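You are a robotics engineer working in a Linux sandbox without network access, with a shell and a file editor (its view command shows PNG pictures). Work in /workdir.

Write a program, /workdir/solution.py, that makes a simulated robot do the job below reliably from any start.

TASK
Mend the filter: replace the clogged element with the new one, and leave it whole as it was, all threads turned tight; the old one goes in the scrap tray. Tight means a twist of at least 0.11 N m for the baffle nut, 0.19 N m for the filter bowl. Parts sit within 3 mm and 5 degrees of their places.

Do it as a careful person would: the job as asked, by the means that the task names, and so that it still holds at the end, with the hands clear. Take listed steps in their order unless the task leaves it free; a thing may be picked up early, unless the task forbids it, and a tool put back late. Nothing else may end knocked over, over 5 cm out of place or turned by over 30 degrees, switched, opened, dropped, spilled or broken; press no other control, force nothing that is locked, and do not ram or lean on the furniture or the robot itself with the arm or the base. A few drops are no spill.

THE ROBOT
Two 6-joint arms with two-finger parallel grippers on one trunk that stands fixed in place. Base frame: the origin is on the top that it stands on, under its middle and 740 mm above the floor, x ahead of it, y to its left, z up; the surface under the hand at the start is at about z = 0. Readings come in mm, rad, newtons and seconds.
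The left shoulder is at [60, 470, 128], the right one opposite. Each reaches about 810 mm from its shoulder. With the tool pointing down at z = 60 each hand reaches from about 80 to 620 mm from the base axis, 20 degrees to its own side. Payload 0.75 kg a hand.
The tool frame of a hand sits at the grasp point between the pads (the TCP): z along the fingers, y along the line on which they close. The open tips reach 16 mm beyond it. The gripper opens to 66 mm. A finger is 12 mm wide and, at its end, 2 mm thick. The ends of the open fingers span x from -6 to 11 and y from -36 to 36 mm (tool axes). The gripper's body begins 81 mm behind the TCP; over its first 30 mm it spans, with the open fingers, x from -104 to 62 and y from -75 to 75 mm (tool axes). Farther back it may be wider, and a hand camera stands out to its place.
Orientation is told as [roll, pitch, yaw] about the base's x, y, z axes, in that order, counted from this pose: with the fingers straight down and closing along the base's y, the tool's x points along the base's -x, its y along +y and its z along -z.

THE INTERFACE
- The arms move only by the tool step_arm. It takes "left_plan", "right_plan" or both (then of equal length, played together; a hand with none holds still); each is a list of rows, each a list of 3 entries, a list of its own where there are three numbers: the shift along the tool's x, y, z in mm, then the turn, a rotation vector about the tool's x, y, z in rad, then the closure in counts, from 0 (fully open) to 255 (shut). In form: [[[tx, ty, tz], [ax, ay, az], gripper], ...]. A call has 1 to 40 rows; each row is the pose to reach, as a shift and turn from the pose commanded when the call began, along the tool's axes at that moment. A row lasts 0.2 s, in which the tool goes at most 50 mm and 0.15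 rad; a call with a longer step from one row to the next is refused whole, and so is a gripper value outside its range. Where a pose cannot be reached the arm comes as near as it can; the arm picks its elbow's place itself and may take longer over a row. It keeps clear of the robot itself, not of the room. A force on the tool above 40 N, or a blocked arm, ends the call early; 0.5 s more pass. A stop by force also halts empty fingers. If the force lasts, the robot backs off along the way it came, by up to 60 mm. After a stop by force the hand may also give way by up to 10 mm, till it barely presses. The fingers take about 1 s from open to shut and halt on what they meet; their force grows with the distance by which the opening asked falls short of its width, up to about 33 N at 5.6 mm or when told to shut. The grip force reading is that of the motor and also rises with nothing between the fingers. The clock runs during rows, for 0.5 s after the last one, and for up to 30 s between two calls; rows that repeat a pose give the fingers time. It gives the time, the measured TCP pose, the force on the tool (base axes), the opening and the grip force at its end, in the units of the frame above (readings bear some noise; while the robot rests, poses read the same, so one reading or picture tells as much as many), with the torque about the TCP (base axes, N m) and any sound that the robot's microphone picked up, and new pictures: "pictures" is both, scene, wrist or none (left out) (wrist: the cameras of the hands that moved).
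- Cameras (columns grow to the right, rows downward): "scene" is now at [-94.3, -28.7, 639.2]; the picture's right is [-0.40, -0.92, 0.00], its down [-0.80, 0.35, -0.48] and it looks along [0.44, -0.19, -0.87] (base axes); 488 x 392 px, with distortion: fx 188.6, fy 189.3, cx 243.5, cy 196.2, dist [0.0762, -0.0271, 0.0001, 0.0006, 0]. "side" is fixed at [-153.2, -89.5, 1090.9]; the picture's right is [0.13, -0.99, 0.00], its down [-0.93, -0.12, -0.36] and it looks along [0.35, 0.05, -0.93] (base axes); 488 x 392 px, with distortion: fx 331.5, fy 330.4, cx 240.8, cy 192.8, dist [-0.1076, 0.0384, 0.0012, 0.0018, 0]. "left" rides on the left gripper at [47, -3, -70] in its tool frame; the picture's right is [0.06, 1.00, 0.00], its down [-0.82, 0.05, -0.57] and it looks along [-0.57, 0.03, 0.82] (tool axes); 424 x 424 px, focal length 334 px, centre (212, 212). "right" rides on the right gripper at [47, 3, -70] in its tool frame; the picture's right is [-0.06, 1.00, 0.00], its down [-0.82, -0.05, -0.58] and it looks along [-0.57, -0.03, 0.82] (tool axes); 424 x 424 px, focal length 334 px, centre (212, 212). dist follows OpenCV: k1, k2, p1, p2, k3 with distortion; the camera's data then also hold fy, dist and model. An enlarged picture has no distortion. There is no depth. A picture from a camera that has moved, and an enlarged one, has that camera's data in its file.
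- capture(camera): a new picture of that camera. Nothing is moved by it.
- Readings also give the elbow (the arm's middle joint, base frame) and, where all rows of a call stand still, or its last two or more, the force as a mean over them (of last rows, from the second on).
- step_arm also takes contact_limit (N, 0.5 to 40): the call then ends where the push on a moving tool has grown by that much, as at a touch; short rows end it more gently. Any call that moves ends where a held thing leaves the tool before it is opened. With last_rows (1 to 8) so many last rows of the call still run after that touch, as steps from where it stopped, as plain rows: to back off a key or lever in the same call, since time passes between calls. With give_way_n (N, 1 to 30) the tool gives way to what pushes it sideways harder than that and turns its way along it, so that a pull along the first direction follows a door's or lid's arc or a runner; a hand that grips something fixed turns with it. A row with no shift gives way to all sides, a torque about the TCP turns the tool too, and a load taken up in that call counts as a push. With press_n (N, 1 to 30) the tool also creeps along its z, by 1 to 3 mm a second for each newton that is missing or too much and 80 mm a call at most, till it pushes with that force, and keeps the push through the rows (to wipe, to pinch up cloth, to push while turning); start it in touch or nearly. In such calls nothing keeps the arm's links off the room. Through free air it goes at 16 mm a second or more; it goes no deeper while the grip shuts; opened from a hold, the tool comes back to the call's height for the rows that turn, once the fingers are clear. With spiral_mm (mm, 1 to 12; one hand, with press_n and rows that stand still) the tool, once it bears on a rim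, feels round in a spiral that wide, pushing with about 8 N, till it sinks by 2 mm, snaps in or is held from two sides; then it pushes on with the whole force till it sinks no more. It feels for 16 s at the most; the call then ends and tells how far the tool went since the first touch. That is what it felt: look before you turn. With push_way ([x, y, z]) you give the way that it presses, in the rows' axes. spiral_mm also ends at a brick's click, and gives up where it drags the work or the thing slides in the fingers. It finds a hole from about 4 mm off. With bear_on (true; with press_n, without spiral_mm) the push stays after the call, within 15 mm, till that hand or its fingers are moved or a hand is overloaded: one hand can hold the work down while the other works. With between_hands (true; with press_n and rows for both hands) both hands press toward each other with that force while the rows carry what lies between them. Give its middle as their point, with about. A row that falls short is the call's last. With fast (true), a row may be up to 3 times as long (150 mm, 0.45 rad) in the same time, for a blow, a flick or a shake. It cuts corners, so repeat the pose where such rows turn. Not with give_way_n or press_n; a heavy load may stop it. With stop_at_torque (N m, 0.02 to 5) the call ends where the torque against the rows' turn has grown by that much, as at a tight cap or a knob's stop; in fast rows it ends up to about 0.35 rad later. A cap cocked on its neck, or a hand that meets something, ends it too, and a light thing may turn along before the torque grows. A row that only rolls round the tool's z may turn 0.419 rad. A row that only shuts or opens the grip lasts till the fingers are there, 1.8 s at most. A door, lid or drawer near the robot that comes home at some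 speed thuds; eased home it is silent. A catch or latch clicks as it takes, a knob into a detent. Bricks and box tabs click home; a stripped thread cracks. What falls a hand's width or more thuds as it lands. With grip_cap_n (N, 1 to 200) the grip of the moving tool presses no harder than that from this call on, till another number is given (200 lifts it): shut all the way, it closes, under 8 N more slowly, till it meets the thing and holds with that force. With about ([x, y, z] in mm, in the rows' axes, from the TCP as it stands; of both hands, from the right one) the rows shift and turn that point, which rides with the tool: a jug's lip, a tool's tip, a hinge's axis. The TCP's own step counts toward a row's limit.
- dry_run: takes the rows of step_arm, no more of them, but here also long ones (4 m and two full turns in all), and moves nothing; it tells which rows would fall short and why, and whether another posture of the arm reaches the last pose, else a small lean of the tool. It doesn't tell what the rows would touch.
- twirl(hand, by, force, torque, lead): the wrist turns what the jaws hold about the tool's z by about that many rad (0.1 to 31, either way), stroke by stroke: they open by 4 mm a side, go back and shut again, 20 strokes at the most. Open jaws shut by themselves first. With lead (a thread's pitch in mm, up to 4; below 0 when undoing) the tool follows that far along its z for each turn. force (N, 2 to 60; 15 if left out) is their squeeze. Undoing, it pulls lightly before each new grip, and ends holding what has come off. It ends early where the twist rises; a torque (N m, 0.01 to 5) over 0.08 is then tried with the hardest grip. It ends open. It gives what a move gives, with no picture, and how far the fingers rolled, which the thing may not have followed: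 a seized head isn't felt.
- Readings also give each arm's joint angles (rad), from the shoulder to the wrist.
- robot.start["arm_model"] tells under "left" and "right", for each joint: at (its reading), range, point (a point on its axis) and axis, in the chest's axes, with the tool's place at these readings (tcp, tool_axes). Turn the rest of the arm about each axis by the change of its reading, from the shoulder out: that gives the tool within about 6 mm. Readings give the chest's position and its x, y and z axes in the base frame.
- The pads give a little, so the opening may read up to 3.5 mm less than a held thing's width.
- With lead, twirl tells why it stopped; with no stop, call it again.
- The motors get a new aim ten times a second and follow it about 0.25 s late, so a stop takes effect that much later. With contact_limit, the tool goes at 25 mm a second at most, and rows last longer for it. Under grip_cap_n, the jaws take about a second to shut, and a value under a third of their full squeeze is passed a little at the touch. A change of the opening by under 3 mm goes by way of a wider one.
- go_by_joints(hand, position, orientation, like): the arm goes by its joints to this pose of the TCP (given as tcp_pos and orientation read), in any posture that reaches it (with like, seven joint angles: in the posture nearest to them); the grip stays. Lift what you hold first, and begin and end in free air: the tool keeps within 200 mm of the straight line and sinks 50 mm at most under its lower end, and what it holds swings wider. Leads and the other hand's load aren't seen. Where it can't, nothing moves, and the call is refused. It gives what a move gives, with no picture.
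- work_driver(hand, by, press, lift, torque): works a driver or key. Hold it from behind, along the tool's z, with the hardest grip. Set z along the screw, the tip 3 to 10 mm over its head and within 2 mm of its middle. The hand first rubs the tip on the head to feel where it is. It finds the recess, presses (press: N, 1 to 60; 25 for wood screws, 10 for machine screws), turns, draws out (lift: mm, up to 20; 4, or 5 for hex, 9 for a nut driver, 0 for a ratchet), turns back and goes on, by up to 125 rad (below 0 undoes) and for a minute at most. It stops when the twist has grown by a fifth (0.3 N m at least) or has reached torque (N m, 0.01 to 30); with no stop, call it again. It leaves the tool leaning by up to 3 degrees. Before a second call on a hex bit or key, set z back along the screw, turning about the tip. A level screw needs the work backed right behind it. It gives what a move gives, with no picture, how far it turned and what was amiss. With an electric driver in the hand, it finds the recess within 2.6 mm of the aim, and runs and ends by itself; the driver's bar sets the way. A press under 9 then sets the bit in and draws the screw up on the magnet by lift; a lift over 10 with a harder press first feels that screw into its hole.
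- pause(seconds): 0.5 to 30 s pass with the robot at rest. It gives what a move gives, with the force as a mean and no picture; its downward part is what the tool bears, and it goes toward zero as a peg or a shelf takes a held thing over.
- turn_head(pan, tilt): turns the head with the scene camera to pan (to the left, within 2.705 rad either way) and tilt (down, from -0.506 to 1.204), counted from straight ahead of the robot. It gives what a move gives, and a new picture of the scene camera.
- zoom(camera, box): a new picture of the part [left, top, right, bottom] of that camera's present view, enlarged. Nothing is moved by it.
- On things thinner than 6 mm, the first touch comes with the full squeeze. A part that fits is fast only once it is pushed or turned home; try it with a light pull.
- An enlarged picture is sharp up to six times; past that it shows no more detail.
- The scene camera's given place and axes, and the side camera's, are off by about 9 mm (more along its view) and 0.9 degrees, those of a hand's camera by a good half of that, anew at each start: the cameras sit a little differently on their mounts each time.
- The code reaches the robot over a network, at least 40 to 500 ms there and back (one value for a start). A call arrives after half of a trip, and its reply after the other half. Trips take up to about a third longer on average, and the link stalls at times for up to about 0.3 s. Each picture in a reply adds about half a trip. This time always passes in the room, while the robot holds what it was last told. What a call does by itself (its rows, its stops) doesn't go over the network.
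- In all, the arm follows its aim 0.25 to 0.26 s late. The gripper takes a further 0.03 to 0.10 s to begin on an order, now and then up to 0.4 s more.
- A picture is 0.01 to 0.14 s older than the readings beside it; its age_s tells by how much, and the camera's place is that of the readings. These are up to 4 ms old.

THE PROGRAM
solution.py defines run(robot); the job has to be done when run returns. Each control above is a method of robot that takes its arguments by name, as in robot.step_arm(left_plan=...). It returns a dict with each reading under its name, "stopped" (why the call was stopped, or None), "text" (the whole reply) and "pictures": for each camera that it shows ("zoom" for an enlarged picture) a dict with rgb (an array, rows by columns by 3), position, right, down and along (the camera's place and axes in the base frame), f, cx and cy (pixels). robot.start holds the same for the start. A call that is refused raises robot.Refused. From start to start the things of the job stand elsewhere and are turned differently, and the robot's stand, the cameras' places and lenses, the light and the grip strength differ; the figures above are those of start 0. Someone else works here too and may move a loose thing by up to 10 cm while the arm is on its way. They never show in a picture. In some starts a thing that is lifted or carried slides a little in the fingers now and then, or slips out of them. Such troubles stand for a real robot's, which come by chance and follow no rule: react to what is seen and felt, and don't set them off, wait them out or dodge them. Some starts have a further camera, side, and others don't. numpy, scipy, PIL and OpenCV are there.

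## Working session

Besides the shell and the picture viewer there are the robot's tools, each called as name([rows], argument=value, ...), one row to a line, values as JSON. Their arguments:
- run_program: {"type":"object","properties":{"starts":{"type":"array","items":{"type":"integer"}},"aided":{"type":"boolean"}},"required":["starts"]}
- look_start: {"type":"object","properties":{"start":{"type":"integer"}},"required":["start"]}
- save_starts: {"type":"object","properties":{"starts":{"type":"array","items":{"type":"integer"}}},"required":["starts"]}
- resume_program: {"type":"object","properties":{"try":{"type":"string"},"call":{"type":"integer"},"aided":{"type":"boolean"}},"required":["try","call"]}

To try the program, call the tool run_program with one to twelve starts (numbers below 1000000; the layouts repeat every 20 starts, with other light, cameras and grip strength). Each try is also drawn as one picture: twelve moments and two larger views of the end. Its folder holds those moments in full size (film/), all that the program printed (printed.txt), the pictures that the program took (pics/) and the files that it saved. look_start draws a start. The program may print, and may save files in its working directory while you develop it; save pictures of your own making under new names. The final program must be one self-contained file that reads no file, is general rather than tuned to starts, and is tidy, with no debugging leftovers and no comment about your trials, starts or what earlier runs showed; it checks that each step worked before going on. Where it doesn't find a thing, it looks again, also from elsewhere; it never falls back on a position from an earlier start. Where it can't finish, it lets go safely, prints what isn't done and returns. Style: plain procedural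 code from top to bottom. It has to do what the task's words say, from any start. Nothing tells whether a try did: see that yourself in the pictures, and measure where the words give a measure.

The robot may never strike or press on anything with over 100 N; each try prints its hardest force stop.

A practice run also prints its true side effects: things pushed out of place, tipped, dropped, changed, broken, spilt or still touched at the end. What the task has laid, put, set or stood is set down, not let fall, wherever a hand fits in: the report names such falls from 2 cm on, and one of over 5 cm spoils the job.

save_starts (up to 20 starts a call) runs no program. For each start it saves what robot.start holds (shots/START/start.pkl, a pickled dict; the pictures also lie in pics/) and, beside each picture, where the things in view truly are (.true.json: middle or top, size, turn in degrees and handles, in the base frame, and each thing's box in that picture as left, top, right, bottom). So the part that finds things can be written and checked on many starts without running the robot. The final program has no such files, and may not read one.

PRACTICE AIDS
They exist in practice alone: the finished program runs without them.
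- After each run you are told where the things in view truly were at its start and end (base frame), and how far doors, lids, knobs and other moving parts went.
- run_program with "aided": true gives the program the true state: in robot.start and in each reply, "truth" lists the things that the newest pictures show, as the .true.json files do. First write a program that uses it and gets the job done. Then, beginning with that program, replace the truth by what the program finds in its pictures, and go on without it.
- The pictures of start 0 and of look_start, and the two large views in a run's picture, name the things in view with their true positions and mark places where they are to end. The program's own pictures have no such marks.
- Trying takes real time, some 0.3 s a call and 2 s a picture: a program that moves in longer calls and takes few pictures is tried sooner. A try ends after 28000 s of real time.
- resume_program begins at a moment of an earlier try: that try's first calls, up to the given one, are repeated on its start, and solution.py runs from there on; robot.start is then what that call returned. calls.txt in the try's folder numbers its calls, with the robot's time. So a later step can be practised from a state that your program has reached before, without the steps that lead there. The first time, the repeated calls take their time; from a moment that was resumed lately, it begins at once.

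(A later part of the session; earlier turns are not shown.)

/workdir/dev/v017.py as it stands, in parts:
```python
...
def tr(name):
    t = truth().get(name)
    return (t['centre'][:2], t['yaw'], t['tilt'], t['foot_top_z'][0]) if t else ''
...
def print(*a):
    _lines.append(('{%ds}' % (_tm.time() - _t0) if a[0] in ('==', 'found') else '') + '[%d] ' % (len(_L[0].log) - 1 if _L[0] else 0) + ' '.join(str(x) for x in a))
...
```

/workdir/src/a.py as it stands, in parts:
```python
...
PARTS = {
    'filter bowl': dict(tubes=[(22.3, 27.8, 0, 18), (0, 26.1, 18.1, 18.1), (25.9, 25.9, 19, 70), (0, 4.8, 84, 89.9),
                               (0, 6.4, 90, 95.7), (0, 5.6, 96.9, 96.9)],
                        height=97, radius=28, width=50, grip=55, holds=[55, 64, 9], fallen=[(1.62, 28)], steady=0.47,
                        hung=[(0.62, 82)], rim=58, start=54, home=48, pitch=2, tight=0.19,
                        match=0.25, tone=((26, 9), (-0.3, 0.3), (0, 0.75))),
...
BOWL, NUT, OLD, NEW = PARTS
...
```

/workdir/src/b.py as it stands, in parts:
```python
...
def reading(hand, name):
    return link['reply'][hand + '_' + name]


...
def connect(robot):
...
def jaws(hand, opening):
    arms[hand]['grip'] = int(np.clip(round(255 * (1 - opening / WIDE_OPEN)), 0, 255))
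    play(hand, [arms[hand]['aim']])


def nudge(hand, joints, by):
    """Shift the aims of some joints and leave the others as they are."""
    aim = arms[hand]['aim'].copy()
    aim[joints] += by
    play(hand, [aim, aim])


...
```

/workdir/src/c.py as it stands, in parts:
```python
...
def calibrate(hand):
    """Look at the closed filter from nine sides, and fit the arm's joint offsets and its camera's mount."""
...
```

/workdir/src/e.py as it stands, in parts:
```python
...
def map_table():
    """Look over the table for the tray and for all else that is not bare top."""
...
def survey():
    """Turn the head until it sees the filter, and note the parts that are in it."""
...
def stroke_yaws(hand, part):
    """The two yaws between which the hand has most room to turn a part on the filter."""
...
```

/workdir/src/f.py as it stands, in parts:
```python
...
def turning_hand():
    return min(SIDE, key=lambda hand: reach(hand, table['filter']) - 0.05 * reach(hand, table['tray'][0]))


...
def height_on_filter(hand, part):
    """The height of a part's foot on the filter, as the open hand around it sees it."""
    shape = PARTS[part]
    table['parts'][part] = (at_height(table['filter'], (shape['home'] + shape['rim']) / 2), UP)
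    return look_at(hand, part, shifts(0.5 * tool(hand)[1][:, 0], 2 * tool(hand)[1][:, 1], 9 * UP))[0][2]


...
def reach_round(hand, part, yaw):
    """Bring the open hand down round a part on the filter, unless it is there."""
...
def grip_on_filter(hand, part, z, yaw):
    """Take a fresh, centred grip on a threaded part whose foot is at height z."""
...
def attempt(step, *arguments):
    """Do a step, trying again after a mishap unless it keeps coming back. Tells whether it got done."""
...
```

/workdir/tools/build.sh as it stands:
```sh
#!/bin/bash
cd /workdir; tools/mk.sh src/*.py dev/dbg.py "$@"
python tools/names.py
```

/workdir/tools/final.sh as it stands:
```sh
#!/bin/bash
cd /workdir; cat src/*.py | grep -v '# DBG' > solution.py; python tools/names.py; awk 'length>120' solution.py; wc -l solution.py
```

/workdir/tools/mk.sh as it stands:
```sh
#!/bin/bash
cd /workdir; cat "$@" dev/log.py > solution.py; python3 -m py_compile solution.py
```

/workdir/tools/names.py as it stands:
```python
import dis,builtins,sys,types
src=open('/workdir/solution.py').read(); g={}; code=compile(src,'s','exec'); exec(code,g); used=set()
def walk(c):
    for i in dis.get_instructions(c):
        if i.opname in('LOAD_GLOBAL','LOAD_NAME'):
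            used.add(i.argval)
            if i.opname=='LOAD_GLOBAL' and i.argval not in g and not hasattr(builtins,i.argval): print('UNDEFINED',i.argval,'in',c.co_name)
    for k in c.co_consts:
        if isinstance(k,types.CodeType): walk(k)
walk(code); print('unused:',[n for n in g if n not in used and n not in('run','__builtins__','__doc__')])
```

```bash
cd /workdir && head -50 runs/043_start521/out.txt | cut -c1-170
```

```text
{134s}[1] == lay_aside ('filter bowl',) 258.6
[4] go: off left [ 4.38 -5.97 28.96] 2 True
[4] Mishap: the left hand did not get to its place.
{138s}[4] == lay_aside ('filter bowl',) 263.7
{320s}[40] found filter bowl ['0.40', '0.29', '0.25'] err [-0.1 -0.4  0.4] tilt 34
[40] grasp filter bowl ['-0.55 right -0.7 0.55 0.0 55', '-0.55 right 2.5 -0.55 0.0 55']
[44] see filter bowl 0.56 [225.41  12.87  81.02] err [1.8 2.1 0.4] tilt 34
[46] see filter bowl 0.54 [225.27  13.07  81.02] err [1.8 2.  0.4] tilt 34
[49] see filter bowl 0.49 [224.35  12.12  81.04] err [0.7 1.3 0.4] tilt 34
[54] load 0.45 [-0.46  0.   53.7 ] tilt 1.7 err [0.7 1.  1. ] tilt 1
[55]    >> ['heard: thud', 'stopped in row 10 (right hand): the force on the tool passed its limit at 47 N (the readings are from after the stop); the commanded pose is n
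[55] Mishap: stopped in row 10 (right hand): the force on the tool passed its limit at 47 N (the readings are from after the stop); the commanded pose is now the measured
{351s}[55] == lay_aside ('filter bowl',) 438.6
[57] restate right [ 0.95  2.48  0.43 -1.59 -1.39  0.95]
[59] load 0.16 [ 1.3  -0.   51.12] tilt 3.5 err [ 0.9  0.5 50.3] tilt 2
[59] load 0.37 [ 1.93 -0.   84.93] tilt 7.5 err [-0.1 -4.5 16.3] tilt 2
[61] load 0.36 [ 6.96  0.   90.73] tilt 1.3 err [-1.5 -3.3 10.9] tilt 8
[61] load 0.50 [ 3.02 -0.   99.44] tilt -0.6 err [-0.6  0.9  1.5] tilt 8
[69] down p [-187.5 -158.6  101.3] Fz 10.0 Tz 0.01 op 11.5 32.6 
[73] see filter bowl 0.49 [  32.9  -152.92    0.  ] err [-0.   1.2 -0.5] tilt 0
{377s}[73] == lay_aside ('baffle nut',) 466.9
[84] see baffle nut 0.66 [219.51   8.75  93.57] err [-0.4  0.9  0.1] tilt 0
[175] free after 15 by 4.1 p [ -1.3   2.7 126.2] Fz -3.3 Tz 0.02 op 23.2 32.0 
[179] load 0.67 [-1.93 -0.   23.42] tilt -2.1 err [-4.3  0.6 -2. ] tilt 1
[181] load 0.66 [-1.83  0.   23.61] tilt -2.6 err [-5.   1.7 -1.5] tilt 2
[187] down p [ -2.1 176.5  22.4] Fz 8.6 Tz -0.02 op 23.2 31.3 
[191] see baffle nut 0.74 [219.86 181.97   0.  ] err [-5.1  1.1 -0.5] tilt 0
{533s}[191] == scrap ('clogged element',) 739.8
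[191] grasp clogged element ['0.06 right -0.0 0.00 0.0 25', '0.14 right -0.0 0.20 0.0 25']
[198] see clogged element 0.70 [220.13   7.42  58.  ] err [ 0.2 -0.4  0. ] tilt 0
[200] see clogged element 0.68 [220.13   8.04  58.  ] err [0.2 0.2 0. ] tilt 0
[204] see clogged element 0.71 [219.3    7.89  58.  ] err [-0.6  0.1  0. ] tilt 0
[209] tray 1.0 0.0
[211] load 0.69 [ 0.72  0.   25.42] tilt -0.0 err [-0.5  0.3 -0.6] tilt 0
[213] load 0.69 [ 0.77 -0.   25.3 ] tilt -0.0 err [-1.6 -0.2 -0.3] tilt 0
[219] down p [ -11.2 -196.2   29. ] Fz 9.8 Tz 0.04 op 26.3 31.7 
[223] see clogged element 0.67 [ 208.85 -189.77    4.  ] err [-1.1 -0.6  0. ] tilt 0
{575s}[227] == install ('new element',) 799.4
{578s}[231] found new element ['0.66'] err [-3.6 -0.1  0. ] tilt 0
[231] grasp new element ['0.10 right -0.0 0.00 0.0 25', '0.11 left -0.3 0.00 0.0 25']
[235] see new element 0.77 [126.57  55.85   0.  ] err [0.6 1.  0. ] tilt 0
[237] see new element 0.65 [124.71  56.33   0.  ] err [-1.2  1.5  0. ] tilt 0
[241] see new element 0.45 [124.96  56.43   0.  ] err [-1.   1.6  0. ] tilt 0
[245] load 0.62 [ 0.89  0.   24.27] tilt 0.4 err [ 0.4  0.3 -0.4] tilt 0
[249] load 0.60 [ 1.05 -0.   24.19] tilt 0.2 err [-0.6 -0.1 -0.4] tilt 0
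[250] centre 0 [-0.14 -0.28]
[261] load 0.59 [ 1.22  0.   23.82] tilt 0.9 err [-0.6  0.5  0.2] tilt 0
[261] seat 0 foot [-0.64 -0.61 58.2 ] p [-0.  1. 82.] Fz 7.2 Tz -0.03 op 26.5 32.2 ([214.0, -1.0], 173.0, 0, 58.0)
[264] see new element 0.50 [219.49   7.68  57.3 ] err [-0.4  0.8 -0.7] tilt 0
{615s}[265] == install ('baffle nut',) 851.4
```

```bash
cd /workdir && tools/final.sh && python -c "import solution" && grep -c -iE "dbg|truth|\.note\(" solution.py; cp solution.py keep/solution_044_clean.py; cp -r src keep/src044; md5sum solution.py
```

```text
unused: []
1376 solution.py
0
4f46248f89f9b30340f9817b25d753ea  solution.py
```

run_program(starts=[540,541,542,543,544,545,546,547,548,549,550,551])

```text
start 540: the program ran to its end; ended at 1034 s after 528 calls; force stops 0; side effects: none; picture: runs/044_start540/film.png
truly, at the start (base frame, mm): new element middle [55.0, -61.0, 18.0], turned -86.0 degrees; baffle nut middle [164.0, 0.0, 102.0], turned -90.0 degrees; filter bowl middle [164.0, 0.0, 97.0], turned -90.0 degrees; clogged element middle [164.0, 0.0, 76.0], turned -90.0 degrees; scrap tray top [156.0, -215.0, 4.0], turned -65.0 degrees; leaflet holder middle [479.0, 540.0, 107.0], turned -90.0 degrees; scrap tray middle [156.0, -215.0, 15.0], turned -65.0 degrees
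truly, at the end (base frame, mm): new element middle [164.0, 0.0, 76.0], turned -117.0 degrees; baffle nut middle [164.0, 0.0, 102.0], turned -96.0 degrees; filter bowl middle [164.0, 0.0, 97.0], turned -132.0 degrees; clogged element middle [157.0, -219.0, 22.0], turned -99.0 degrees; scrap tray top [156.0, -215.0, 4.0], turned -65.0 degrees; leaflet holder middle [479.0, 540.0, 107.0], turned -90.0 degrees; scrap tray middle [156.0, -215.0, 15.0], turned -65.0 degrees
Mishap: the filter bowl is no longer at [162. 173.   0.].
The filter is mended.

start 541: the program ran to its end; ended at 1084 s after 528 calls; force stops 0; side effects: none; picture: runs/044_start541/film.png
truly, at the start (base frame, mm): new element middle [120.0, 47.0, 18.0], turned -176.0 degrees; baffle nut middle [214.0, 0.0, 102.0], turned -90.0 degrees; filter bowl middle [214.0, 0.0, 97.0], turned -90.0 degrees; clogged element middle [214.0, 0.0, 76.0], turned -90.0 degrees; scrap tray top [202.0, -191.0, 4.0], turned -102.0 degrees; leaflet middle [454.0, 4.0, 133.0], turned -92.0 degrees; scrap tray middle [202.0, -191.0, 15.0], turned -102.0 degrees
truly, at the end (base frame, mm): new element middle [214.0, 0.0, 76.0], turned 174.0 degrees; baffle nut middle [214.0, 0.0, 102.0], turned -46.0 degrees; filter bowl middle [214.0, 0.0, 97.0], turned -149.0 degrees; clogged element middle [205.0, -196.0, 22.0], turned -100.0 degrees; scrap tray top [202.0, -191.0, 4.0], turned -102.0 degrees; leaflet holder middle [529.0, 540.0, 107.0], turned -90.0 degrees; scrap tray middle [202.0, -191.0, 15.0], turned -102.0 degrees
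The filter is mended.

start 542: the program ran to its end; ended at 1213 s after 570 calls; force stops 0; side effects: none; picture: runs/044_start542/film.png
truly, at the start (base frame, mm): new element middle [282.0, 200.0, 18.0], turned 68.0 degrees; baffle nut middle [314.0, 0.0, 102.0], turned -90.0 degrees; filter bowl middle [314.0, 0.0, 97.0], turned -90.0 degrees; clogged element middle [314.0, 0.0, 76.0], turned -90.0 degrees; scrap tray top [199.0, -111.0, 4.0], turned -84.0 degrees; scrap tray middle [199.0, -111.0, 15.0], turned -84.0 degrees; leaflet middle [502.0, 47.0, 133.0], turned -96.0 degrees
truly, at the end (base frame, mm): new element middle [314.0, 0.0, 76.0], turned 58.0 degrees; baffle nut middle [314.0, 0.0, 102.0], turned 171.0 degrees; filter bowl middle [314.0, 0.0, 97.0], turned 142.0 degrees; clogged element middle [202.0, -112.0, 22.0], turned -84.0 degrees; scrap tray top [199.0, -111.0, 4.0], turned -84.0 degrees; scrap tray middle [199.0, -111.0, 15.0], turned -84.0 degrees
The filter is mended.

start 543: the program ran to its end; ended at 1142 s after 565 calls; force stops 0; side effects: none; picture: runs/044_start543/film.png
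truly, at the start (base frame, mm): new element middle [258.0, -80.0, 18.0], turned 20.0 degrees; baffle nut middle [264.0, 0.0, 102.0], turned -90.0 degrees; filter bowl middle [264.0, 0.0, 97.0], turned -90.0 degrees; clogged element middle [264.0, 0.0, 76.0], turned -90.0 degrees; scrap tray top [157.0, -151.0, 4.0], turned -101.0 degrees; leaflet middle [492.0, 115.0, 133.0], turned -92.0 degrees; scrap tray middle [157.0, -151.0, 15.0], turned -101.0 degrees
truly, at the end (base frame, mm): new element middle [264.0, 0.0, 76.0], turned -7.0 degrees; baffle nut middle [264.0, 0.0, 102.0], turned -83.0 degrees; filter bowl middle [264.0, 0.0, 97.0], turned -115.0 degrees; clogged element middle [155.0, -155.0, 22.0], turned -84.0 degrees; scrap tray top [157.0, -150.0, 4.0], turned -101.0 degrees; leaflet holder middle [579.0, 540.0, 107.0], turned -90.0 degrees; scrap tray middle [157.0, -150.0, 15.0], turned -101.0 degrees; leaflet middle [492.0, 115.0, 133.0], turned -92.0 degrees
The filter is mended.

start 544: the program ran to its end; ended at 1270 s after 539 calls; force stops 0; side effects: none; picture: runs/044_start544/film.png
truly, at the start (base frame, mm): new element middle [243.0, 206.0, 18.0], turned 44.0 degrees; baffle nut middle [164.0, 0.0, 102.0], turned -90.0 degrees; filter bowl middle [164.0, 0.0, 97.0], turned -90.0 degrees; clogged element middle [164.0, 0.0, 76.0], turned -90.0 degrees; scrap tray top [189.0, -168.0, 4.0], turned -62.0 degrees; leaflet middle [435.0, -88.0, 133.0], turned -103.0 degrees; scrap tray middle [189.0, -168.0, 15.0], turned -62.0 degrees
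truly, at the end (base frame, mm): new element middle [164.0, 0.0, 76.0], turned 24.0 degrees; baffle nut middle [164.0, 0.0, 102.0], turned -134.0 degrees; filter bowl middle [164.0, 0.0, 97.0], turned 92.0 degrees; clogged element middle [194.0, -168.0, 22.0], turned -98.0 degrees; scrap tray top [189.0, -168.0, 4.0], turned -62.0 degrees; leaflet holder middle [479.0, 540.0, 107.0], turned -90.0 degrees; scrap tray middle [189.0, -168.0, 15.0], turned -62.0 degrees
Mishap: the baffle nut is no longer at [375. 272.   0.].
The filter is mended.

start 545: the program ran to its end; ended at 1103 s after 506 calls; force stops 0; side effects: none; picture: runs/044_start545/film.png
truly, at the start (base frame, mm): new element middle [103.0, 216.0, 18.0], turned 40.0 degrees; baffle nut middle [214.0, 50.0, 102.0], turned -90.0 degrees; filter bowl middle [214.0, 50.0, 97.0], turned -90.0 degrees; clogged element middle [214.0, 50.0, 76.0], turned -90.0 degrees; scrap tray top [175.0, -211.0, 4.0], turned -117.0 degrees; leaflet middle [391.0, 152.0, 133.0], turned -91.0 degrees; scrap tray middle [175.0, -211.0, 15.0], turned -117.0 degrees
truly, at the end (base frame, mm): new element middle [214.0, 50.0, 76.0], turned 52.0 degrees; baffle nut middle [214.0, 50.0, 102.0], turned -101.0 degrees; filter bowl middle [214.0, 50.0, 97.0], turned -114.0 degrees; clogged element middle [174.0, -219.0, 22.0], turned -96.0 degrees; scrap tray top [175.0, -211.0, 4.0], turned -117.0 degrees; leaflet holder middle [529.0, 590.0, 107.0], turned -90.0 degrees; leaflet middle [391.0, 152.0, 133.0], turned -91.0 degrees; scrap tray middle [175.0, -211.0, 15.0], turned -117.0 degrees
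The filter is mended.

start 546: the program ran to its end; ended at 1080 s after 496 calls; force stops 0; side effects: none; picture: runs/044_start546/film.png
truly, at the start (base frame, mm): new element middle [236.0, 188.0, 18.0], turned -132.0 degrees; baffle nut middle [164.0, 100.0, 102.0], turned -90.0 degrees; filter bowl middle [164.0, 100.0, 97.0], turned -90.0 degrees; clogged element middle [164.0, 100.0, 76.0], turned -90.0 degrees; scrap tray top [203.0, -96.0, 4.0], turned -102.0 degrees; leaflet holder middle [479.0, 640.0, 107.0], turned -90.0 degrees; leaflet middle [478.0, 28.0, 133.0], turned -88.0 degrees
truly, at the end (base frame, mm): new element middle [164.0, 100.0, 76.0], turned -131.0 degrees; baffle nut middle [164.0, 100.0, 102.0], turned -41.0 degrees; filter bowl middle [164.0, 100.0, 97.0], turned -122.0 degrees; clogged element middle [197.0, -89.0, 22.0], turned -95.0 degrees; scrap tray top [203.0, -96.0, 4.0], turned -102.0 degrees; leaflet holder middle [479.0, 640.0, 107.0], turned -90.0 degrees
The filter is mended.

start 547: the program ran to its end; ended at 1226 s after 486 calls; force stops 0; side effects: none; picture: runs/044_start547/film.png
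truly, at the start (base frame, mm): new element middle [215.0, 288.0, 18.0], turned 112.0 degrees; baffle nut middle [214.0, 50.0, 102.0], turned -90.0 degrees; filter bowl middle [214.0, 50.0, 97.0], turned -90.0 degrees; clogged element middle [214.0, 50.0, 76.0], turned -90.0 degrees; scrap tray top [216.0, -198.0, 4.0], turned -91.0 degrees; leaflet middle [412.0, 125.0, 133.0], turned -94.0 degrees; scrap tray middle [216.0, -198.0, 15.0], turned -91.0 degrees
truly, at the end (base frame, mm): new element middle [214.0, 50.0, 76.0], turned 93.0 degrees; baffle nut middle [214.0, 50.0, 102.0], turned -83.0 degrees; filter bowl middle [214.0, 50.0, 97.0], turned -104.0 degrees; clogged element middle [213.0, -194.0, 22.0], turned -102.0 degrees; scrap tray top [216.0, -198.0, 4.0], turned -91.0 degrees; leaflet holder middle [529.0, 590.0, 107.0], turned -90.0 degrees; scrap tray middle [216.0, -198.0, 15.0], turned -91.0 degrees; leaflet middle [412.0, 125.0, 133.0], turned -94.0 degrees
The filter is mended.

start 548: the program ran to its end; ended at 1089 s after 538 calls; force stops 0; side effects: none; picture: runs/044_start548/film.png
truly, at the start (base frame, mm): new element middle [269.0, 251.0, 18.0], turned 131.0 degrees; baffle nut middle [214.0, 50.0, 102.0], turned -90.0 degrees; filter bowl middle [214.0, 50.0, 97.0], turned -90.0 degrees; clogged element middle [214.0, 50.0, 76.0], turned -90.0 degrees; scrap tray top [227.0, -111.0, 4.0], turned -94.0 degrees; leaflet middle [453.0, 89.0, 133.0], turned -104.0 degrees; scrap tray middle [227.0, -111.0, 15.0], turned -94.0 degrees
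truly, at the end (base frame, mm): new element middle [214.0, 50.0, 76.0], turned 107.0 degrees; baffle nut middle [214.0, 50.0, 102.0], turned -68.0 degrees; filter bowl middle [214.0, 50.0, 97.0], turned -120.0 degrees; clogged element middle [225.0, -115.0, 22.0], turned -99.0 degrees; scrap tray top [227.0, -111.0, 4.0], turned -94.0 degrees; leaflet holder middle [529.0, 590.0, 107.0], turned -90.0 degrees; scrap tray middle [227.0, -111.0, 15.0], turned -94.0 degrees
The filter is mended.

start 549: the program ran to its end; ended at 1062 s after 527 calls; force stops 0; side effects: none; picture: runs/044_start549/film.png
truly, at the start (base frame, mm): new element middle [332.0, 8.0, 18.0], turned 41.0 degrees; baffle nut middle [264.0, 0.0, 102.0], turned -90.0 degrees; filter bowl middle [264.0, 0.0, 97.0], turned -90.0 degrees; clogged element middle [264.0, 0.0, 76.0], turned -90.0 degrees; scrap tray top [357.0, -202.0, 4.0], turned -85.0 degrees; scrap tray middle [357.0, -202.0, 15.0], turned -85.0 degrees; leaflet middle [538.0, 133.0, 133.0], turned -77.0 degrees
truly, at the end (base frame, mm): new element middle [264.0, -1.0, 76.0], turned 57.0 degrees; baffle nut middle [264.0, 0.0, 102.0], turned -67.0 degrees; filter bowl middle [264.0, 0.0, 97.0], turned -63.0 degrees; clogged element middle [365.0, -207.0, 22.0], turned -116.0 degrees; scrap tray top [357.0, -202.0, 4.0], turned -85.0 degrees; scrap tray middle [357.0, -202.0, 15.0], turned -85.0 degrees; leaflet holder middle [579.0, 540.0, 107.0], turned -90.0 degrees
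Mishap: the new element is no longer at [341.  -2.   0.].
The filter is mended.

start 550: the program ran to its end; ended at 1205 s after 562 calls; force stops 0; side effects: none; picture: runs/044_start550/film.png
truly, at the start (base frame, mm): new element middle [98.0, -11.0, 18.0], turned -76.0 degrees; baffle nut middle [214.0, 50.0, 102.0], turned -90.0 degrees; filter bowl middle [214.0, 50.0, 97.0], turned -90.0 degrees; clogged element middle [214.0, 50.0, 76.0], turned -90.0 degrees; scrap tray top [214.0, -124.0, 4.0], turned -122.0 degrees; scrap tray middle [214.0, -124.0, 15.0], turned -122.0 degrees; leaflet middle [476.0, 144.0, 133.0], turned -102.0 degrees
truly, at the end (base frame, mm): new element middle [214.0, 50.0, 76.0], turned -60.0 degrees; baffle nut middle [214.0, 50.0, 102.0], turned -100.0 degrees; filter bowl middle [214.0, 50.0, 97.0], turned -102.0 degrees; clogged element middle [214.0, -119.0, 22.0], turned -97.0 degrees; scrap tray top [214.0, -124.0, 4.0], turned -122.0 degrees; leaflet holder middle [529.0, 590.0, 107.0], turned -90.0 degrees; leaflet middle [476.0, 144.0, 133.0], turned -102.0 degrees; scrap tray middle [214.0, -124.0, 15.0], turned -122.0 degrees
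Mishap: the new element is no longer at [ 92. -10.   0.].
The filter is mended.

start 551: the program ran to its end; ended at 1007 s after 494 calls; force stops 0; side effects: none; picture: runs/044_start551/film.png
truly, at the start (base frame, mm): new element middle [223.0, 170.0, 18.0], turned -97.0 degrees; baffle nut middle [164.0, 50.0, 102.0], turned -90.0 degrees; filter bowl middle [164.0, 50.0, 97.0], turned -90.0 degrees; clogged element middle [164.0, 50.0, 76.0], turned -90.0 degrees; scrap tray top [261.0, -206.0, 4.0], turned -88.0 degrees; leaflet middle [443.0, 90.0, 133.0], turned -91.0 degrees; scrap tray middle [261.0, -206.0, 15.0], turned -88.0 degrees
truly, at the end (base frame, mm): new element middle [164.0, 50.0, 76.0], turned -112.0 degrees; baffle nut middle [164.0, 50.0, 102.0], turned -102.0 degrees; filter bowl middle [164.0, 50.0, 97.0], turned -64.0 degrees; clogged element middle [265.0, -204.0, 22.0], turned -116.0 degrees; scrap tray top [261.0, -206.0, 4.0], turned -88.0 degrees; leaflet holder middle [479.0, 590.0, 107.0], turned -90.0 degrees; scrap tray middle [261.0, -206.0, 15.0], turned -88.0 degrees
The filter is mended.
```

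run_program(starts=[552,553,554,555,556,557,558,559,560,561,562,563])

```text
start 552: the program ran to its end; ended at 1009 s after 508 calls; force stops 0; side effects: none; picture: runs/045_start552/film.png
truly, at the start (base frame, mm): new element middle [102.0, 50.0, 18.0], turned 33.0 degrees; baffle nut middle [214.0, 100.0, 102.0], turned -90.0 degrees; filter bowl middle [214.0, 100.0, 97.0], turned -90.0 degrees; clogged element middle [214.0, 100.0, 76.0], turned -90.0 degrees; scrap tray top [189.0, -96.0, 4.0], turned -93.0 degrees; leaflet middle [435.0, -6.0, 133.0], turned -94.0 degrees; scrap tray middle [189.0, -96.0, 15.0], turned -93.0 degrees
truly, at the end (base frame, mm): new element middle [214.0, 100.0, 76.0], turned -62.0 degrees; baffle nut middle [214.0, 100.0, 102.0], turned -33.0 degrees; filter bowl middle [214.0, 100.0, 97.0], turned -66.0 degrees; clogged element middle [185.0, -97.0, 22.0], turned -94.0 degrees; scrap tray top [189.0, -95.0, 4.0], turned -93.0 degrees; leaflet holder middle [529.0, 640.0, 107.0], turned -90.0 degrees
Mishap: the new element is no longer at [109.  60.   0.].
The filter is mended.

start 553: the program ran to its end; ended at 1028 s after 519 calls; force stops 0; side effects: none; picture: runs/045_start553/film.png
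truly, at the start (base frame, mm): new element middle [184.0, 29.0, 18.0], turned -113.0 degrees; baffle nut middle [164.0, -50.0, 102.0], turned -90.0 degrees; filter bowl middle [164.0, -50.0, 97.0], turned -90.0 degrees; clogged element middle [164.0, -50.0, 76.0], turned -90.0 degrees; scrap tray top [155.0, -203.0, 4.0], turned -83.0 degrees; leaflet holder middle [479.0, 490.0, 107.0], turned -90.0 degrees; scrap tray middle [155.0, -203.0, 15.0], turned -83.0 degrees
truly, at the end (base frame, mm): new element middle [164.0, -50.0, 76.0], turned -99.0 degrees; baffle nut middle [164.0, -50.0, 102.0], turned 149.0 degrees; filter bowl middle [164.0, -50.0, 97.0], turned 161.0 degrees; clogged element middle [155.0, -205.0, 22.0], turned -95.0 degrees; scrap tray top [155.0, -203.0, 4.0], turned -83.0 degrees; leaflet holder middle [479.0, 490.0, 107.0], turned -90.0 degrees; scrap tray middle [155.0, -203.0, 15.0], turned -83.0 degrees
The filter is mended.

start 554: the program ran to its end; ended at 1077 s after 490 calls; force stops 0; side effects: none; picture: runs/045_start554/film.png
truly, at the start (base frame, mm): new element middle [120.0, 171.0, 18.0], turned 155.0 degrees; baffle nut middle [214.0, 50.0, 102.0], turned -90.0 degrees; filter bowl middle [214.0, 50.0, 97.0], turned -90.0 degrees; clogged element middle [214.0, 50.0, 76.0], turned -90.0 degrees; scrap tray top [145.0, -203.0, 4.0], turned -89.0 degrees; leaflet middle [388.0, -10.0, 133.0], turned -92.0 degrees; scrap tray middle [145.0, -203.0, 15.0], turned -89.0 degrees
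truly, at the end (base frame, mm): new element middle [214.0, 50.0, 76.0], turned 162.0 degrees; baffle nut middle [214.0, 50.0, 102.0], turned -86.0 degrees; filter bowl middle [214.0, 50.0, 97.0], turned -63.0 degrees; clogged element middle [139.0, -194.0, 22.0], turned -39.0 degrees; scrap tray top [145.0, -203.0, 4.0], turned -89.0 degrees; leaflet holder middle [529.0, 590.0, 107.0], turned -90.0 degrees; scrap tray middle [145.0, -203.0, 15.0], turned -89.0 degrees
The filter is mended.

start 555: the program ran to its end; ended at 1073 s after 533 calls; force stops 0; side effects: none; picture: runs/045_start555/film.png
truly, at the start (base frame, mm): new element middle [343.0, -41.0, 18.0], turned -132.0 degrees; baffle nut middle [314.0, 50.0, 102.0], turned -90.0 degrees; filter bowl middle [314.0, 50.0, 97.0], turned -90.0 degrees; clogged element middle [314.0, 50.0, 76.0], turned -90.0 degrees; scrap tray top [223.0, -119.0, 4.0], turned -109.0 degrees; scrap tray middle [223.0, -119.0, 15.0], turned -109.0 degrees; leaflet middle [546.0, 68.0, 133.0], turned -79.0 degrees
truly, at the end (base frame, mm): new element middle [315.0, 50.0, 76.0], turned -142.0 degrees; baffle nut middle [314.0, 50.0, 102.0], turned -54.0 degrees; filter bowl middle [314.0, 50.0, 97.0], turned 42.0 degrees; clogged element middle [226.0, -118.0, 22.0], turned -99.0 degrees; scrap tray top [223.0, -119.0, 4.0], turned -109.0 degrees; scrap tray middle [223.0, -119.0, 15.0], turned -109.0 degrees
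Mishap: the filter bowl slipped out of the fingers at [309.  58. 191.].
The filter is mended.

start 556: the program ran to its end; ended at 1020 s after 491 calls; force stops 0; side effects: none; picture: runs/045_start556/film.png
truly, at the start (base frame, mm): new element middle [140.0, 172.0, 18.0], turned 130.0 degrees; baffle nut middle [264.0, 100.0, 102.0], turned -90.0 degrees; filter bowl middle [264.0, 100.0, 97.0], turned -90.0 degrees; clogged element middle [264.0, 100.0, 76.0], turned -90.0 degrees; scrap tray top [251.0, -140.0, 4.0], turned -69.0 degrees; scrap tray middle [251.0, -140.0, 15.0], turned -69.0 degrees; leaflet middle [532.0, 125.0, 133.0], turned -93.0 degrees
truly, at the end (base frame, mm): new element middle [264.0, 100.0, 76.0], turned 142.0 degrees; baffle nut middle [264.0, 100.0, 102.0], turned -38.0 degrees; filter bowl middle [264.0, 100.0, 97.0], turned -78.0 degrees; clogged element middle [245.0, -140.0, 22.0], turned -100.0 degrees; scrap tray top [251.0, -140.0, 4.0], turned -69.0 degrees; scrap tray middle [251.0, -140.0, 15.0], turned -69.0 degrees
The filter is mended.

start 557: the program ran to its end; ended at 1031 s after 502 calls; force stops 0; side effects: none; picture: runs/045_start557/film.png
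truly, at the start (base frame, mm): new element middle [228.0, 137.0, 18.0], turned 126.0 degrees; baffle nut middle [214.0, 50.0, 102.0], turned -90.0 degrees; filter bowl middle [214.0, 50.0, 97.0], turned -90.0 degrees; clogged element middle [214.0, 50.0, 76.0], turned -90.0 degrees; scrap tray top [204.0, -157.0, 4.0], turned -121.0 degrees; scrap tray middle [204.0, -157.0, 15.0], turned -121.0 degrees; leaflet middle [512.0, 15.0, 133.0], turned -91.0 degrees
truly, at the end (base frame, mm): new element middle [214.0, 50.0, 76.0], turned 120.0 degrees; baffle nut middle [214.0, 50.0, 102.0], turned -42.0 degrees; filter bowl middle [214.0, 50.0, 97.0], turned -120.0 degrees; clogged element middle [199.0, -160.0, 22.0], turned -98.0 degrees; scrap tray top [204.0, -157.0, 4.0], turned -121.0 degrees; leaflet holder middle [529.0, 590.0, 107.0], turned -90.0 degrees; scrap tray middle [204.0, -157.0, 15.0], turned -121.0 degrees
The filter is mended.

start 558: the program ran to its end; ended at 1077 s after 504 calls; force stops 0; side effects: none; picture: runs/045_start558/film.png
truly, at the start (base frame, mm): new element middle [225.0, 200.0, 18.0], turned -154.0 degrees; baffle nut middle [264.0, 100.0, 102.0], turned -90.0 degrees; filter bowl middle [264.0, 100.0, 97.0], turned -90.0 degrees; clogged element middle [264.0, 100.0, 76.0], turned -90.0 degrees; scrap tray top [137.0, -101.0, 4.0], turned -118.0 degrees; leaflet middle [456.0, 30.0, 133.0], turned -87.0 degrees
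truly, at the end (base frame, mm): new element middle [264.0, 100.0, 76.0], turned -162.0 degrees; baffle nut middle [264.0, 100.0, 102.0], turned -61.0 degrees; filter bowl middle [264.0, 100.0, 97.0], turned -79.0 degrees; clogged element middle [137.0, -103.0, 22.0], turned -84.0 degrees; scrap tray top [137.0, -101.0, 4.0], turned -118.0 degrees
The filter is mended.

start 559: the program ran to its end; ended at 1101 s after 511 calls; force stops 0; side effects: none; picture: runs/045_start559/film.png
truly, at the start (base frame, mm): new element middle [176.0, 140.0, 18.0], turned 46.0 degrees; baffle nut middle [164.0, 0.0, 102.0], turned -90.0 degrees; filter bowl middle [164.0, 0.0, 97.0], turned -90.0 degrees; clogged element middle [164.0, 0.0, 76.0], turned -90.0 degrees; scrap tray top [115.0, -166.0, 4.0], turned -68.0 degrees; leaflet middle [354.0, -32.0, 133.0], turned -95.0 degrees; scrap tray middle [115.0, -166.0, 15.0], turned -68.0 degrees
truly, at the end (base frame, mm): new element middle [164.0, 0.0, 76.0], turned 40.0 degrees; baffle nut middle [164.0, 0.0, 102.0], turned -43.0 degrees; filter bowl middle [164.0, 0.0, 97.0], turned -122.0 degrees; clogged element middle [114.0, -163.0, 22.0], turned -87.0 degrees; scrap tray top [115.0, -166.0, 4.0], turned -68.0 degrees; leaflet holder middle [479.0, 540.0, 107.0], turned -90.0 degrees; scrap tray middle [115.0, -166.0, 15.0], turned -68.0 degrees
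The filter is mended.

start 560: the program ran to its end; ended at 1158 s after 605 calls; force stops 0; side effects: none; picture: runs/045_start560/film.png
truly, at the start (base frame, mm): new element middle [55.0, -61.0, 18.0], turned -86.0 degrees; baffle nut middle [164.0, 0.0, 102.0], turned -90.0 degrees; filter bowl middle [164.0, 0.0, 97.0], turned -90.0 degrees; clogged element middle [164.0, 0.0, 76.0], turned -90.0 degrees; scrap tray top [157.0, -215.0, 4.0], turned -65.0 degrees; leaflet holder middle [479.0, 540.0, 107.0], turned -90.0 degrees; scrap tray middle [157.0, -215.0, 15.0], turned -65.0 degrees
truly, at the end (base frame, mm): new element middle [164.0, 0.0, 76.0], turned -117.0 degrees; baffle nut middle [164.0, 0.0, 102.0], turned -95.0 degrees; filter bowl middle [164.0, 0.0, 97.0], turned -118.0 degrees; clogged element middle [157.0, -213.0, 22.0], turned -99.0 degrees; scrap tray top [157.0, -215.0, 4.0], turned -65.0 degrees; leaflet holder middle [479.0, 540.0, 107.0], turned -90.0 degrees; scrap tray middle [157.0, -215.0, 15.0], turned -65.0 degrees
The filter is mended.

start 561: the program ran to its end; ended at 1116 s after 515 calls; force stops 0; side effects: none; picture: runs/045_start561/film.png
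truly, at the start (base frame, mm): new element middle [120.0, 47.0, 18.0], turned -176.0 degrees; baffle nut middle [214.0, 0.0, 102.0], turned -90.0 degrees; filter bowl middle [214.0, 0.0, 97.0], turned -90.0 degrees; clogged element middle [214.0, 0.0, 76.0], turned -90.0 degrees; scrap tray top [202.0, -191.0, 4.0], turned -102.0 degrees; leaflet middle [454.0, 4.0, 133.0], turned -92.0 degrees; scrap tray middle [202.0, -191.0, 15.0], turned -102.0 degrees
truly, at the end (base frame, mm): new element middle [214.0, 0.0, 76.0], turned 174.0 degrees; baffle nut middle [214.0, 0.0, 102.0], turned -96.0 degrees; filter bowl middle [214.0, 0.0, 97.0], turned -111.0 degrees; clogged element middle [202.0, -195.0, 22.0], turned -99.0 degrees; scrap tray top [202.0, -191.0, 4.0], turned -102.0 degrees; leaflet holder middle [529.0, 540.0, 107.0], turned -90.0 degrees; scrap tray middle [202.0, -191.0, 15.0], turned -102.0 degrees
The filter is mended.

start 562: the program ran to its end; ended at 1171 s after 592 calls; force stops 0; side effects: none; picture: runs/045_start562/film.png
truly, at the start (base frame, mm): new element middle [282.0, 200.0, 18.0], turned 68.0 degrees; baffle nut middle [314.0, 0.0, 102.0], turned -90.0 degrees; filter bowl middle [314.0, 0.0, 97.0], turned -90.0 degrees; clogged element middle [314.0, 0.0, 76.0], turned -90.0 degrees; scrap tray top [199.0, -111.0, 4.0], turned -84.0 degrees; scrap tray middle [199.0, -111.0, 15.0], turned -84.0 degrees; leaflet middle [502.0, 47.0, 133.0], turned -96.0 degrees
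truly, at the end (base frame, mm): new element middle [314.0, 0.0, 76.0], turned 56.0 degrees; baffle nut middle [314.0, 0.0, 102.0], turned -169.0 degrees; filter bowl middle [314.0, 0.0, 97.0], turned 161.0 degrees; clogged element middle [197.0, -113.0, 22.0], turned -83.0 degrees; scrap tray top [199.0, -111.0, 4.0], turned -84.0 degrees; scrap tray middle [199.0, -111.0, 15.0], turned -84.0 degrees
Mishap: the baffle nut is no longer at [ 471. -308.    0.].
The filter is mended.

start 563: the program ran to its end; ended at 1145 s after 534 calls; force stops 0; side effects: none; picture: runs/045_start563/film.png
truly, at the start (base frame, mm): new element middle [258.0, -80.0, 18.0], turned 20.0 degrees; baffle nut middle [264.0, 0.0, 102.0], turned -90.0 degrees; filter bowl middle [264.0, 0.0, 97.0], turned -90.0 degrees; clogged element middle [264.0, 0.0, 76.0], turned -90.0 degrees; scrap tray top [157.0, -151.0, 4.0], turned -101.0 degrees; leaflet holder middle [579.0, 540.0, 107.0], turned -90.0 degrees; scrap tray middle [157.0, -151.0, 15.0], turned -101.0 degrees; leaflet middle [492.0, 115.0, 133.0], turned -92.0 degrees
truly, at the end (base frame, mm): new element middle [264.0, 0.0, 76.0], turned -11.0 degrees; baffle nut middle [264.0, 0.0, 102.0], turned -101.0 degrees; filter bowl middle [264.0, 0.0, 97.0], turned -79.0 degrees; clogged element middle [151.0, -155.0, 22.0], turned -84.0 degrees; scrap tray top [157.0, -150.0, 4.0], turned -101.0 degrees; leaflet holder middle [579.0, 540.0, 107.0], turned -90.0 degrees; scrap tray middle [157.0, -150.0, 15.0], turned -101.0 degrees
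The filter is mended.
```

View /workdir/runs/045_start555/film.png

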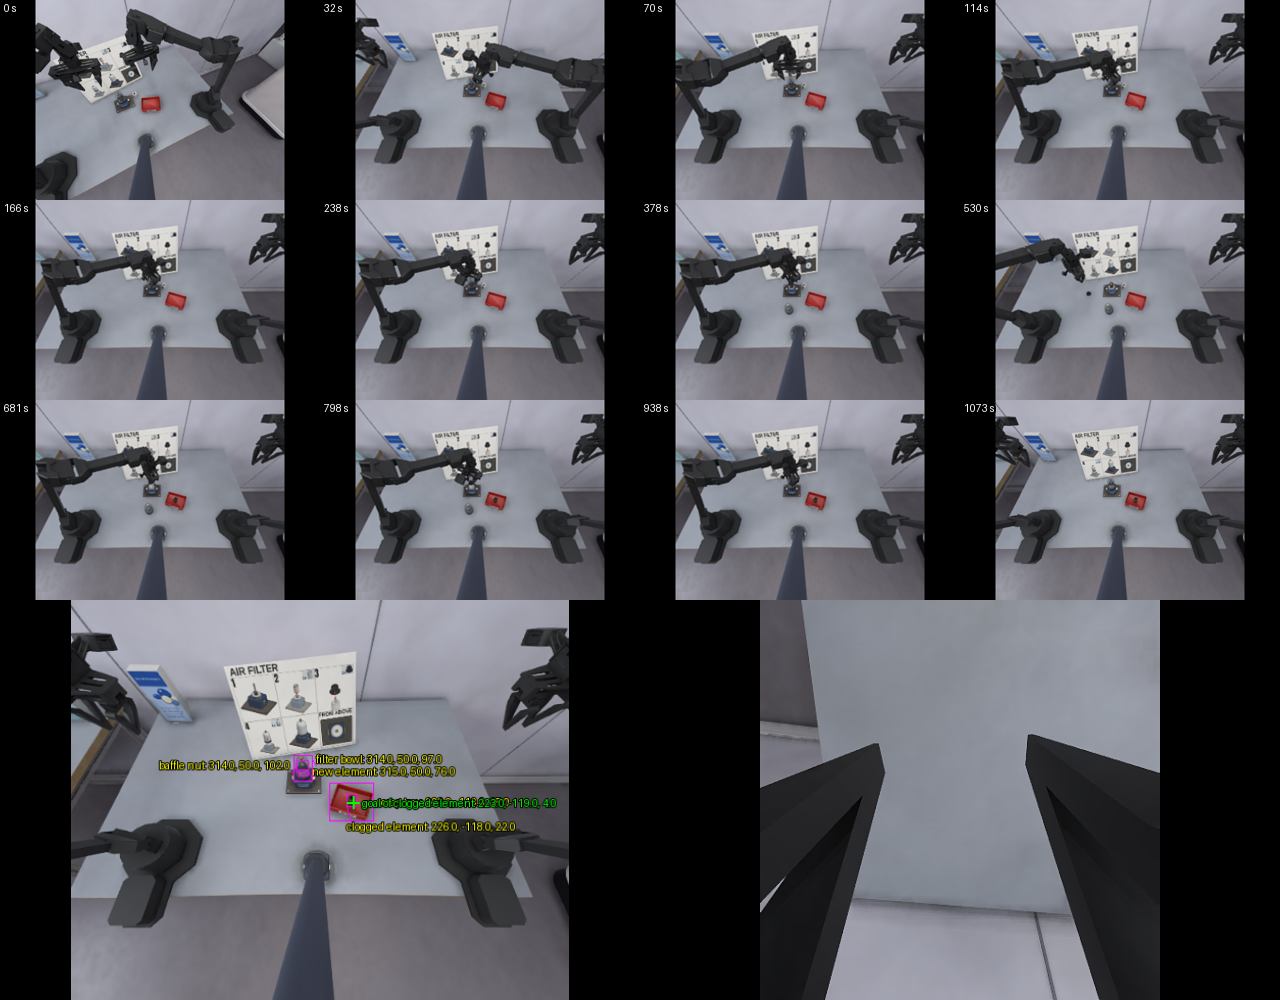

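```bash
cd /workdir
cat > dev/verify.py <<'EOF'

def run(robot):
    connect(robot); survey(); calibrate('right'); calibrate('left'); map_table()
    out = []
    for part in (BOWL, NUT):
        hand = turning_hand(); first, last = stroke_yaws(hand, part)
        reach_round(hand, part, first); height_on_filter(hand, part)
        grip_on_filter(hand, part, PARTS[part]['home'], first)
        tw = []
        for k in range(20):
            nudge(hand, 5, -0.012); tw.append((reading(hand, 'ft_torque')[2], tr(part)[1]))
        print('undo', part, hand, tw)
        out.append('%s %.2f' % (part, max(abs(t) for t, _ in tw)))
        jaws(hand, PARTS[part]['width'] + 15)
        free = []
        for k in range(6):
            nudge(hand, 5, -0.012); free.append(reading(hand, 'ft_torque')[2])
        print('open fingers', free)
        if part == BOWL: attempt(lay_aside, BOWL)
    print(out)
EOF
tools/build.sh dev/verify.py; tail -2 runs/045_start553/calls.txt; tail -1 runs/045_start555/calls.txt
```

```text
unused: []
518 1024.6 s step_arm
519 1027.7 s step_arm
533 1072.5 s step_arm
```

resume_program(try="045_start555", call=533, aided=true)

```text
start 555: the program ran to its end; ended at 1414 s after 193 calls; force stops 0; side effects: none; picture: runs/046_start555/film.png
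truly, at the start (base frame, mm): new element middle [343.0, -41.0, 18.0], turned -132.0 degrees; baffle nut middle [314.0, 50.0, 102.0], turned -90.0 degrees; filter bowl middle [314.0, 50.0, 97.0], turned -90.0 degrees; clogged element middle [314.0, 50.0, 76.0], turned -90.0 degrees; scrap tray top [223.0, -119.0, 4.0], turned -109.0 degrees; scrap tray middle [223.0, -119.0, 15.0], turned -109.0 degrees; leaflet middle [546.0, 68.0, 133.0], turned -79.0 degrees
truly, at the end (base frame, mm): new element middle [315.0, 50.0, 76.0], turned -142.0 degrees; baffle nut middle [314.0, 50.0, 102.0], turned -41.0 degrees; filter bowl middle [154.0, 65.0, 49.0], turned -140.0 degrees; clogged element middle [226.0, -118.0, 22.0], turned -99.0 degrees; scrap tray top [223.0, -119.0, 4.0], turned -109.0 degrees; scrap tray middle [223.0, -119.0, 15.0], turned -109.0 degrees; leaflet middle [546.0, 68.0, 133.0], turned -79.0 degrees
[193] ['filter bowl 0.40', 'baffle nut 0.23']
```

resume_program(try="045_start553", call=519, aided=true)

```text
start 553: the program ran to its end; ended at 1348 s after 190 calls; force stops 0; side effects: none; picture: runs/047_start553/film.png
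truly, at the start (base frame, mm): new element middle [184.0, 29.0, 18.0], turned -113.0 degrees; baffle nut middle [164.0, -50.0, 102.0], turned -90.0 degrees; filter bowl middle [164.0, -50.0, 97.0], turned -90.0 degrees; clogged element middle [164.0, -50.0, 76.0], turned -90.0 degrees; scrap tray top [155.0, -203.0, 4.0], turned -83.0 degrees; leaflet holder middle [479.0, 490.0, 107.0], turned -90.0 degrees; scrap tray middle [155.0, -203.0, 15.0], turned -83.0 degrees
truly, at the end (base frame, mm): new element middle [164.0, -50.0, 76.0], turned -99.0 degrees; baffle nut middle [164.0, -50.0, 102.0], turned 153.0 degrees; filter bowl middle [326.0, -293.0, 49.0], turned 24.0 degrees; clogged element middle [155.0, -205.0, 22.0], turned -95.0 degrees; scrap tray top [155.0, -203.0, 4.0], turned -83.0 degrees; scrap tray middle [155.0, -203.0, 15.0], turned -83.0 degrees; leaflet middle [373.0, 49.0, 133.0], turned -101.0 degrees; leaflet holder middle [479.0, 490.0, 107.0], turned -90.0 degrees
[190] ['filter bowl 0.44', 'baffle nut 0.30']
```

```bash
cd /workdir && grep -hE "undo|open fingers" runs/046_start555/out.txt runs/047_start553/out.txt | cut -c1-360; tools/final.sh; md5sum solution.py keep/solution_044_clean.py; python -c "import solution; print(solution.run)"; grep -nE "open\(|pickle|truth|dbg|DBG|start [0-9]|run [0-9]" solution.py; grep -n "print(" solution.py
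```

```text
[80] undo filter bowl left [(-0.11, 42.0), (-0.21, 42.0), (-0.29, 42.0), (-0.39, 42.0), (-0.35, 42.0), (-0.4, 44.0), (-0.35, 44.0), (-0.39, 45.0), (-0.38, 45.0), (-0.34, 46.0), (-0.38, 47.0), (-0.35, 48.0), (-0.34, 48.0), (-0.36, 49.0), (-0.34, 50.0), (-0.35, 50.0), (-0.3, 51.0), (-0.29, 52.0), (-0.33, 53.0), (-0.28, 53.0)]
[87] open fingers [-0.01, -0.02, -0.04, -0.01, -0.01, 0.01]
[186] undo baffle nut left [(-0.07, -54.0), (-0.16, -54.0), (-0.23, -54.0), (-0.2, -53.0), (-0.19, -52.0), (-0.18, -52.0), (-0.23, -51.0), (-0.16, -50.0), (-0.12, -49.0), (-0.22, -49.0), (-0.13, -48.0), (-0.13, -48.0), (-0.17, -46.0), (-0.14, -46.0), (-0.12, -46.0), (-0.09, -45.0), (-0.12, -44.0), (-0.1, -43.0), (-0.12, -42.0), (-0.11, -42.0)]
[193] open fingers [-0.03, 0.0, -0.02, -0.01, 0.0, 0.01]
[80] undo filter bowl right [(-0.04, 161.0), (-0.12, 161.0), (-0.26, 161.0), (-0.35, 161.0), (-0.41, 161.0), (-0.37, 162.0), (-0.34, 163.0), (-0.39, 164.0), (-0.38, 165.0), (-0.36, 165.0), (-0.34, 166.0), (-0.44, 166.0), (-0.39, 167.0), (-0.37, 168.0), (-0.38, 168.0), (-0.38, 169.0), (-0.35, 170.0), (-0.29, 171.0), (-0.34, 172.0), (-0.3, 172.0)]
[87] open fingers [0.01, 0.0, -0.01, 0.04, -0.03, -0.01]
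[183] undo baffle nut right [(-0.09, 149.0), (-0.21, 150.0), (-0.22, 150.0), (-0.14, 150.0), (-0.24, 150.0), (-0.19, 150.0), (-0.19, 150.0), (-0.25, 150.0), (-0.13, 150.0), (-0.09, 150.0), (-0.12, 151.0), (-0.17, 151.0), (-0.2, 151.0), (-0.22, 151.0), (-0.22, 151.0), (-0.23, 151.0), (-0.29, 151.0), (-0.3, 152.0), (-0.26, 153.0), (-0.26, 153.0)]
[190] open fingers [-0.03, -0.01, 0.05, 0.01, -0.02, -0.02]
unused: []
1376 solution.py
4f46248f89f9b30340f9817b25d753ea  solution.py
4f46248f89f9b30340f9817b25d753ea  keep/solution_044_clean.py
<function run at 0x7f1150421da0>
1349:            print(f'Mishap: {mishap}.')
1376:    print(f"Not done: {', '.join(undone)}." if undone else 'The filter is mended.')
```

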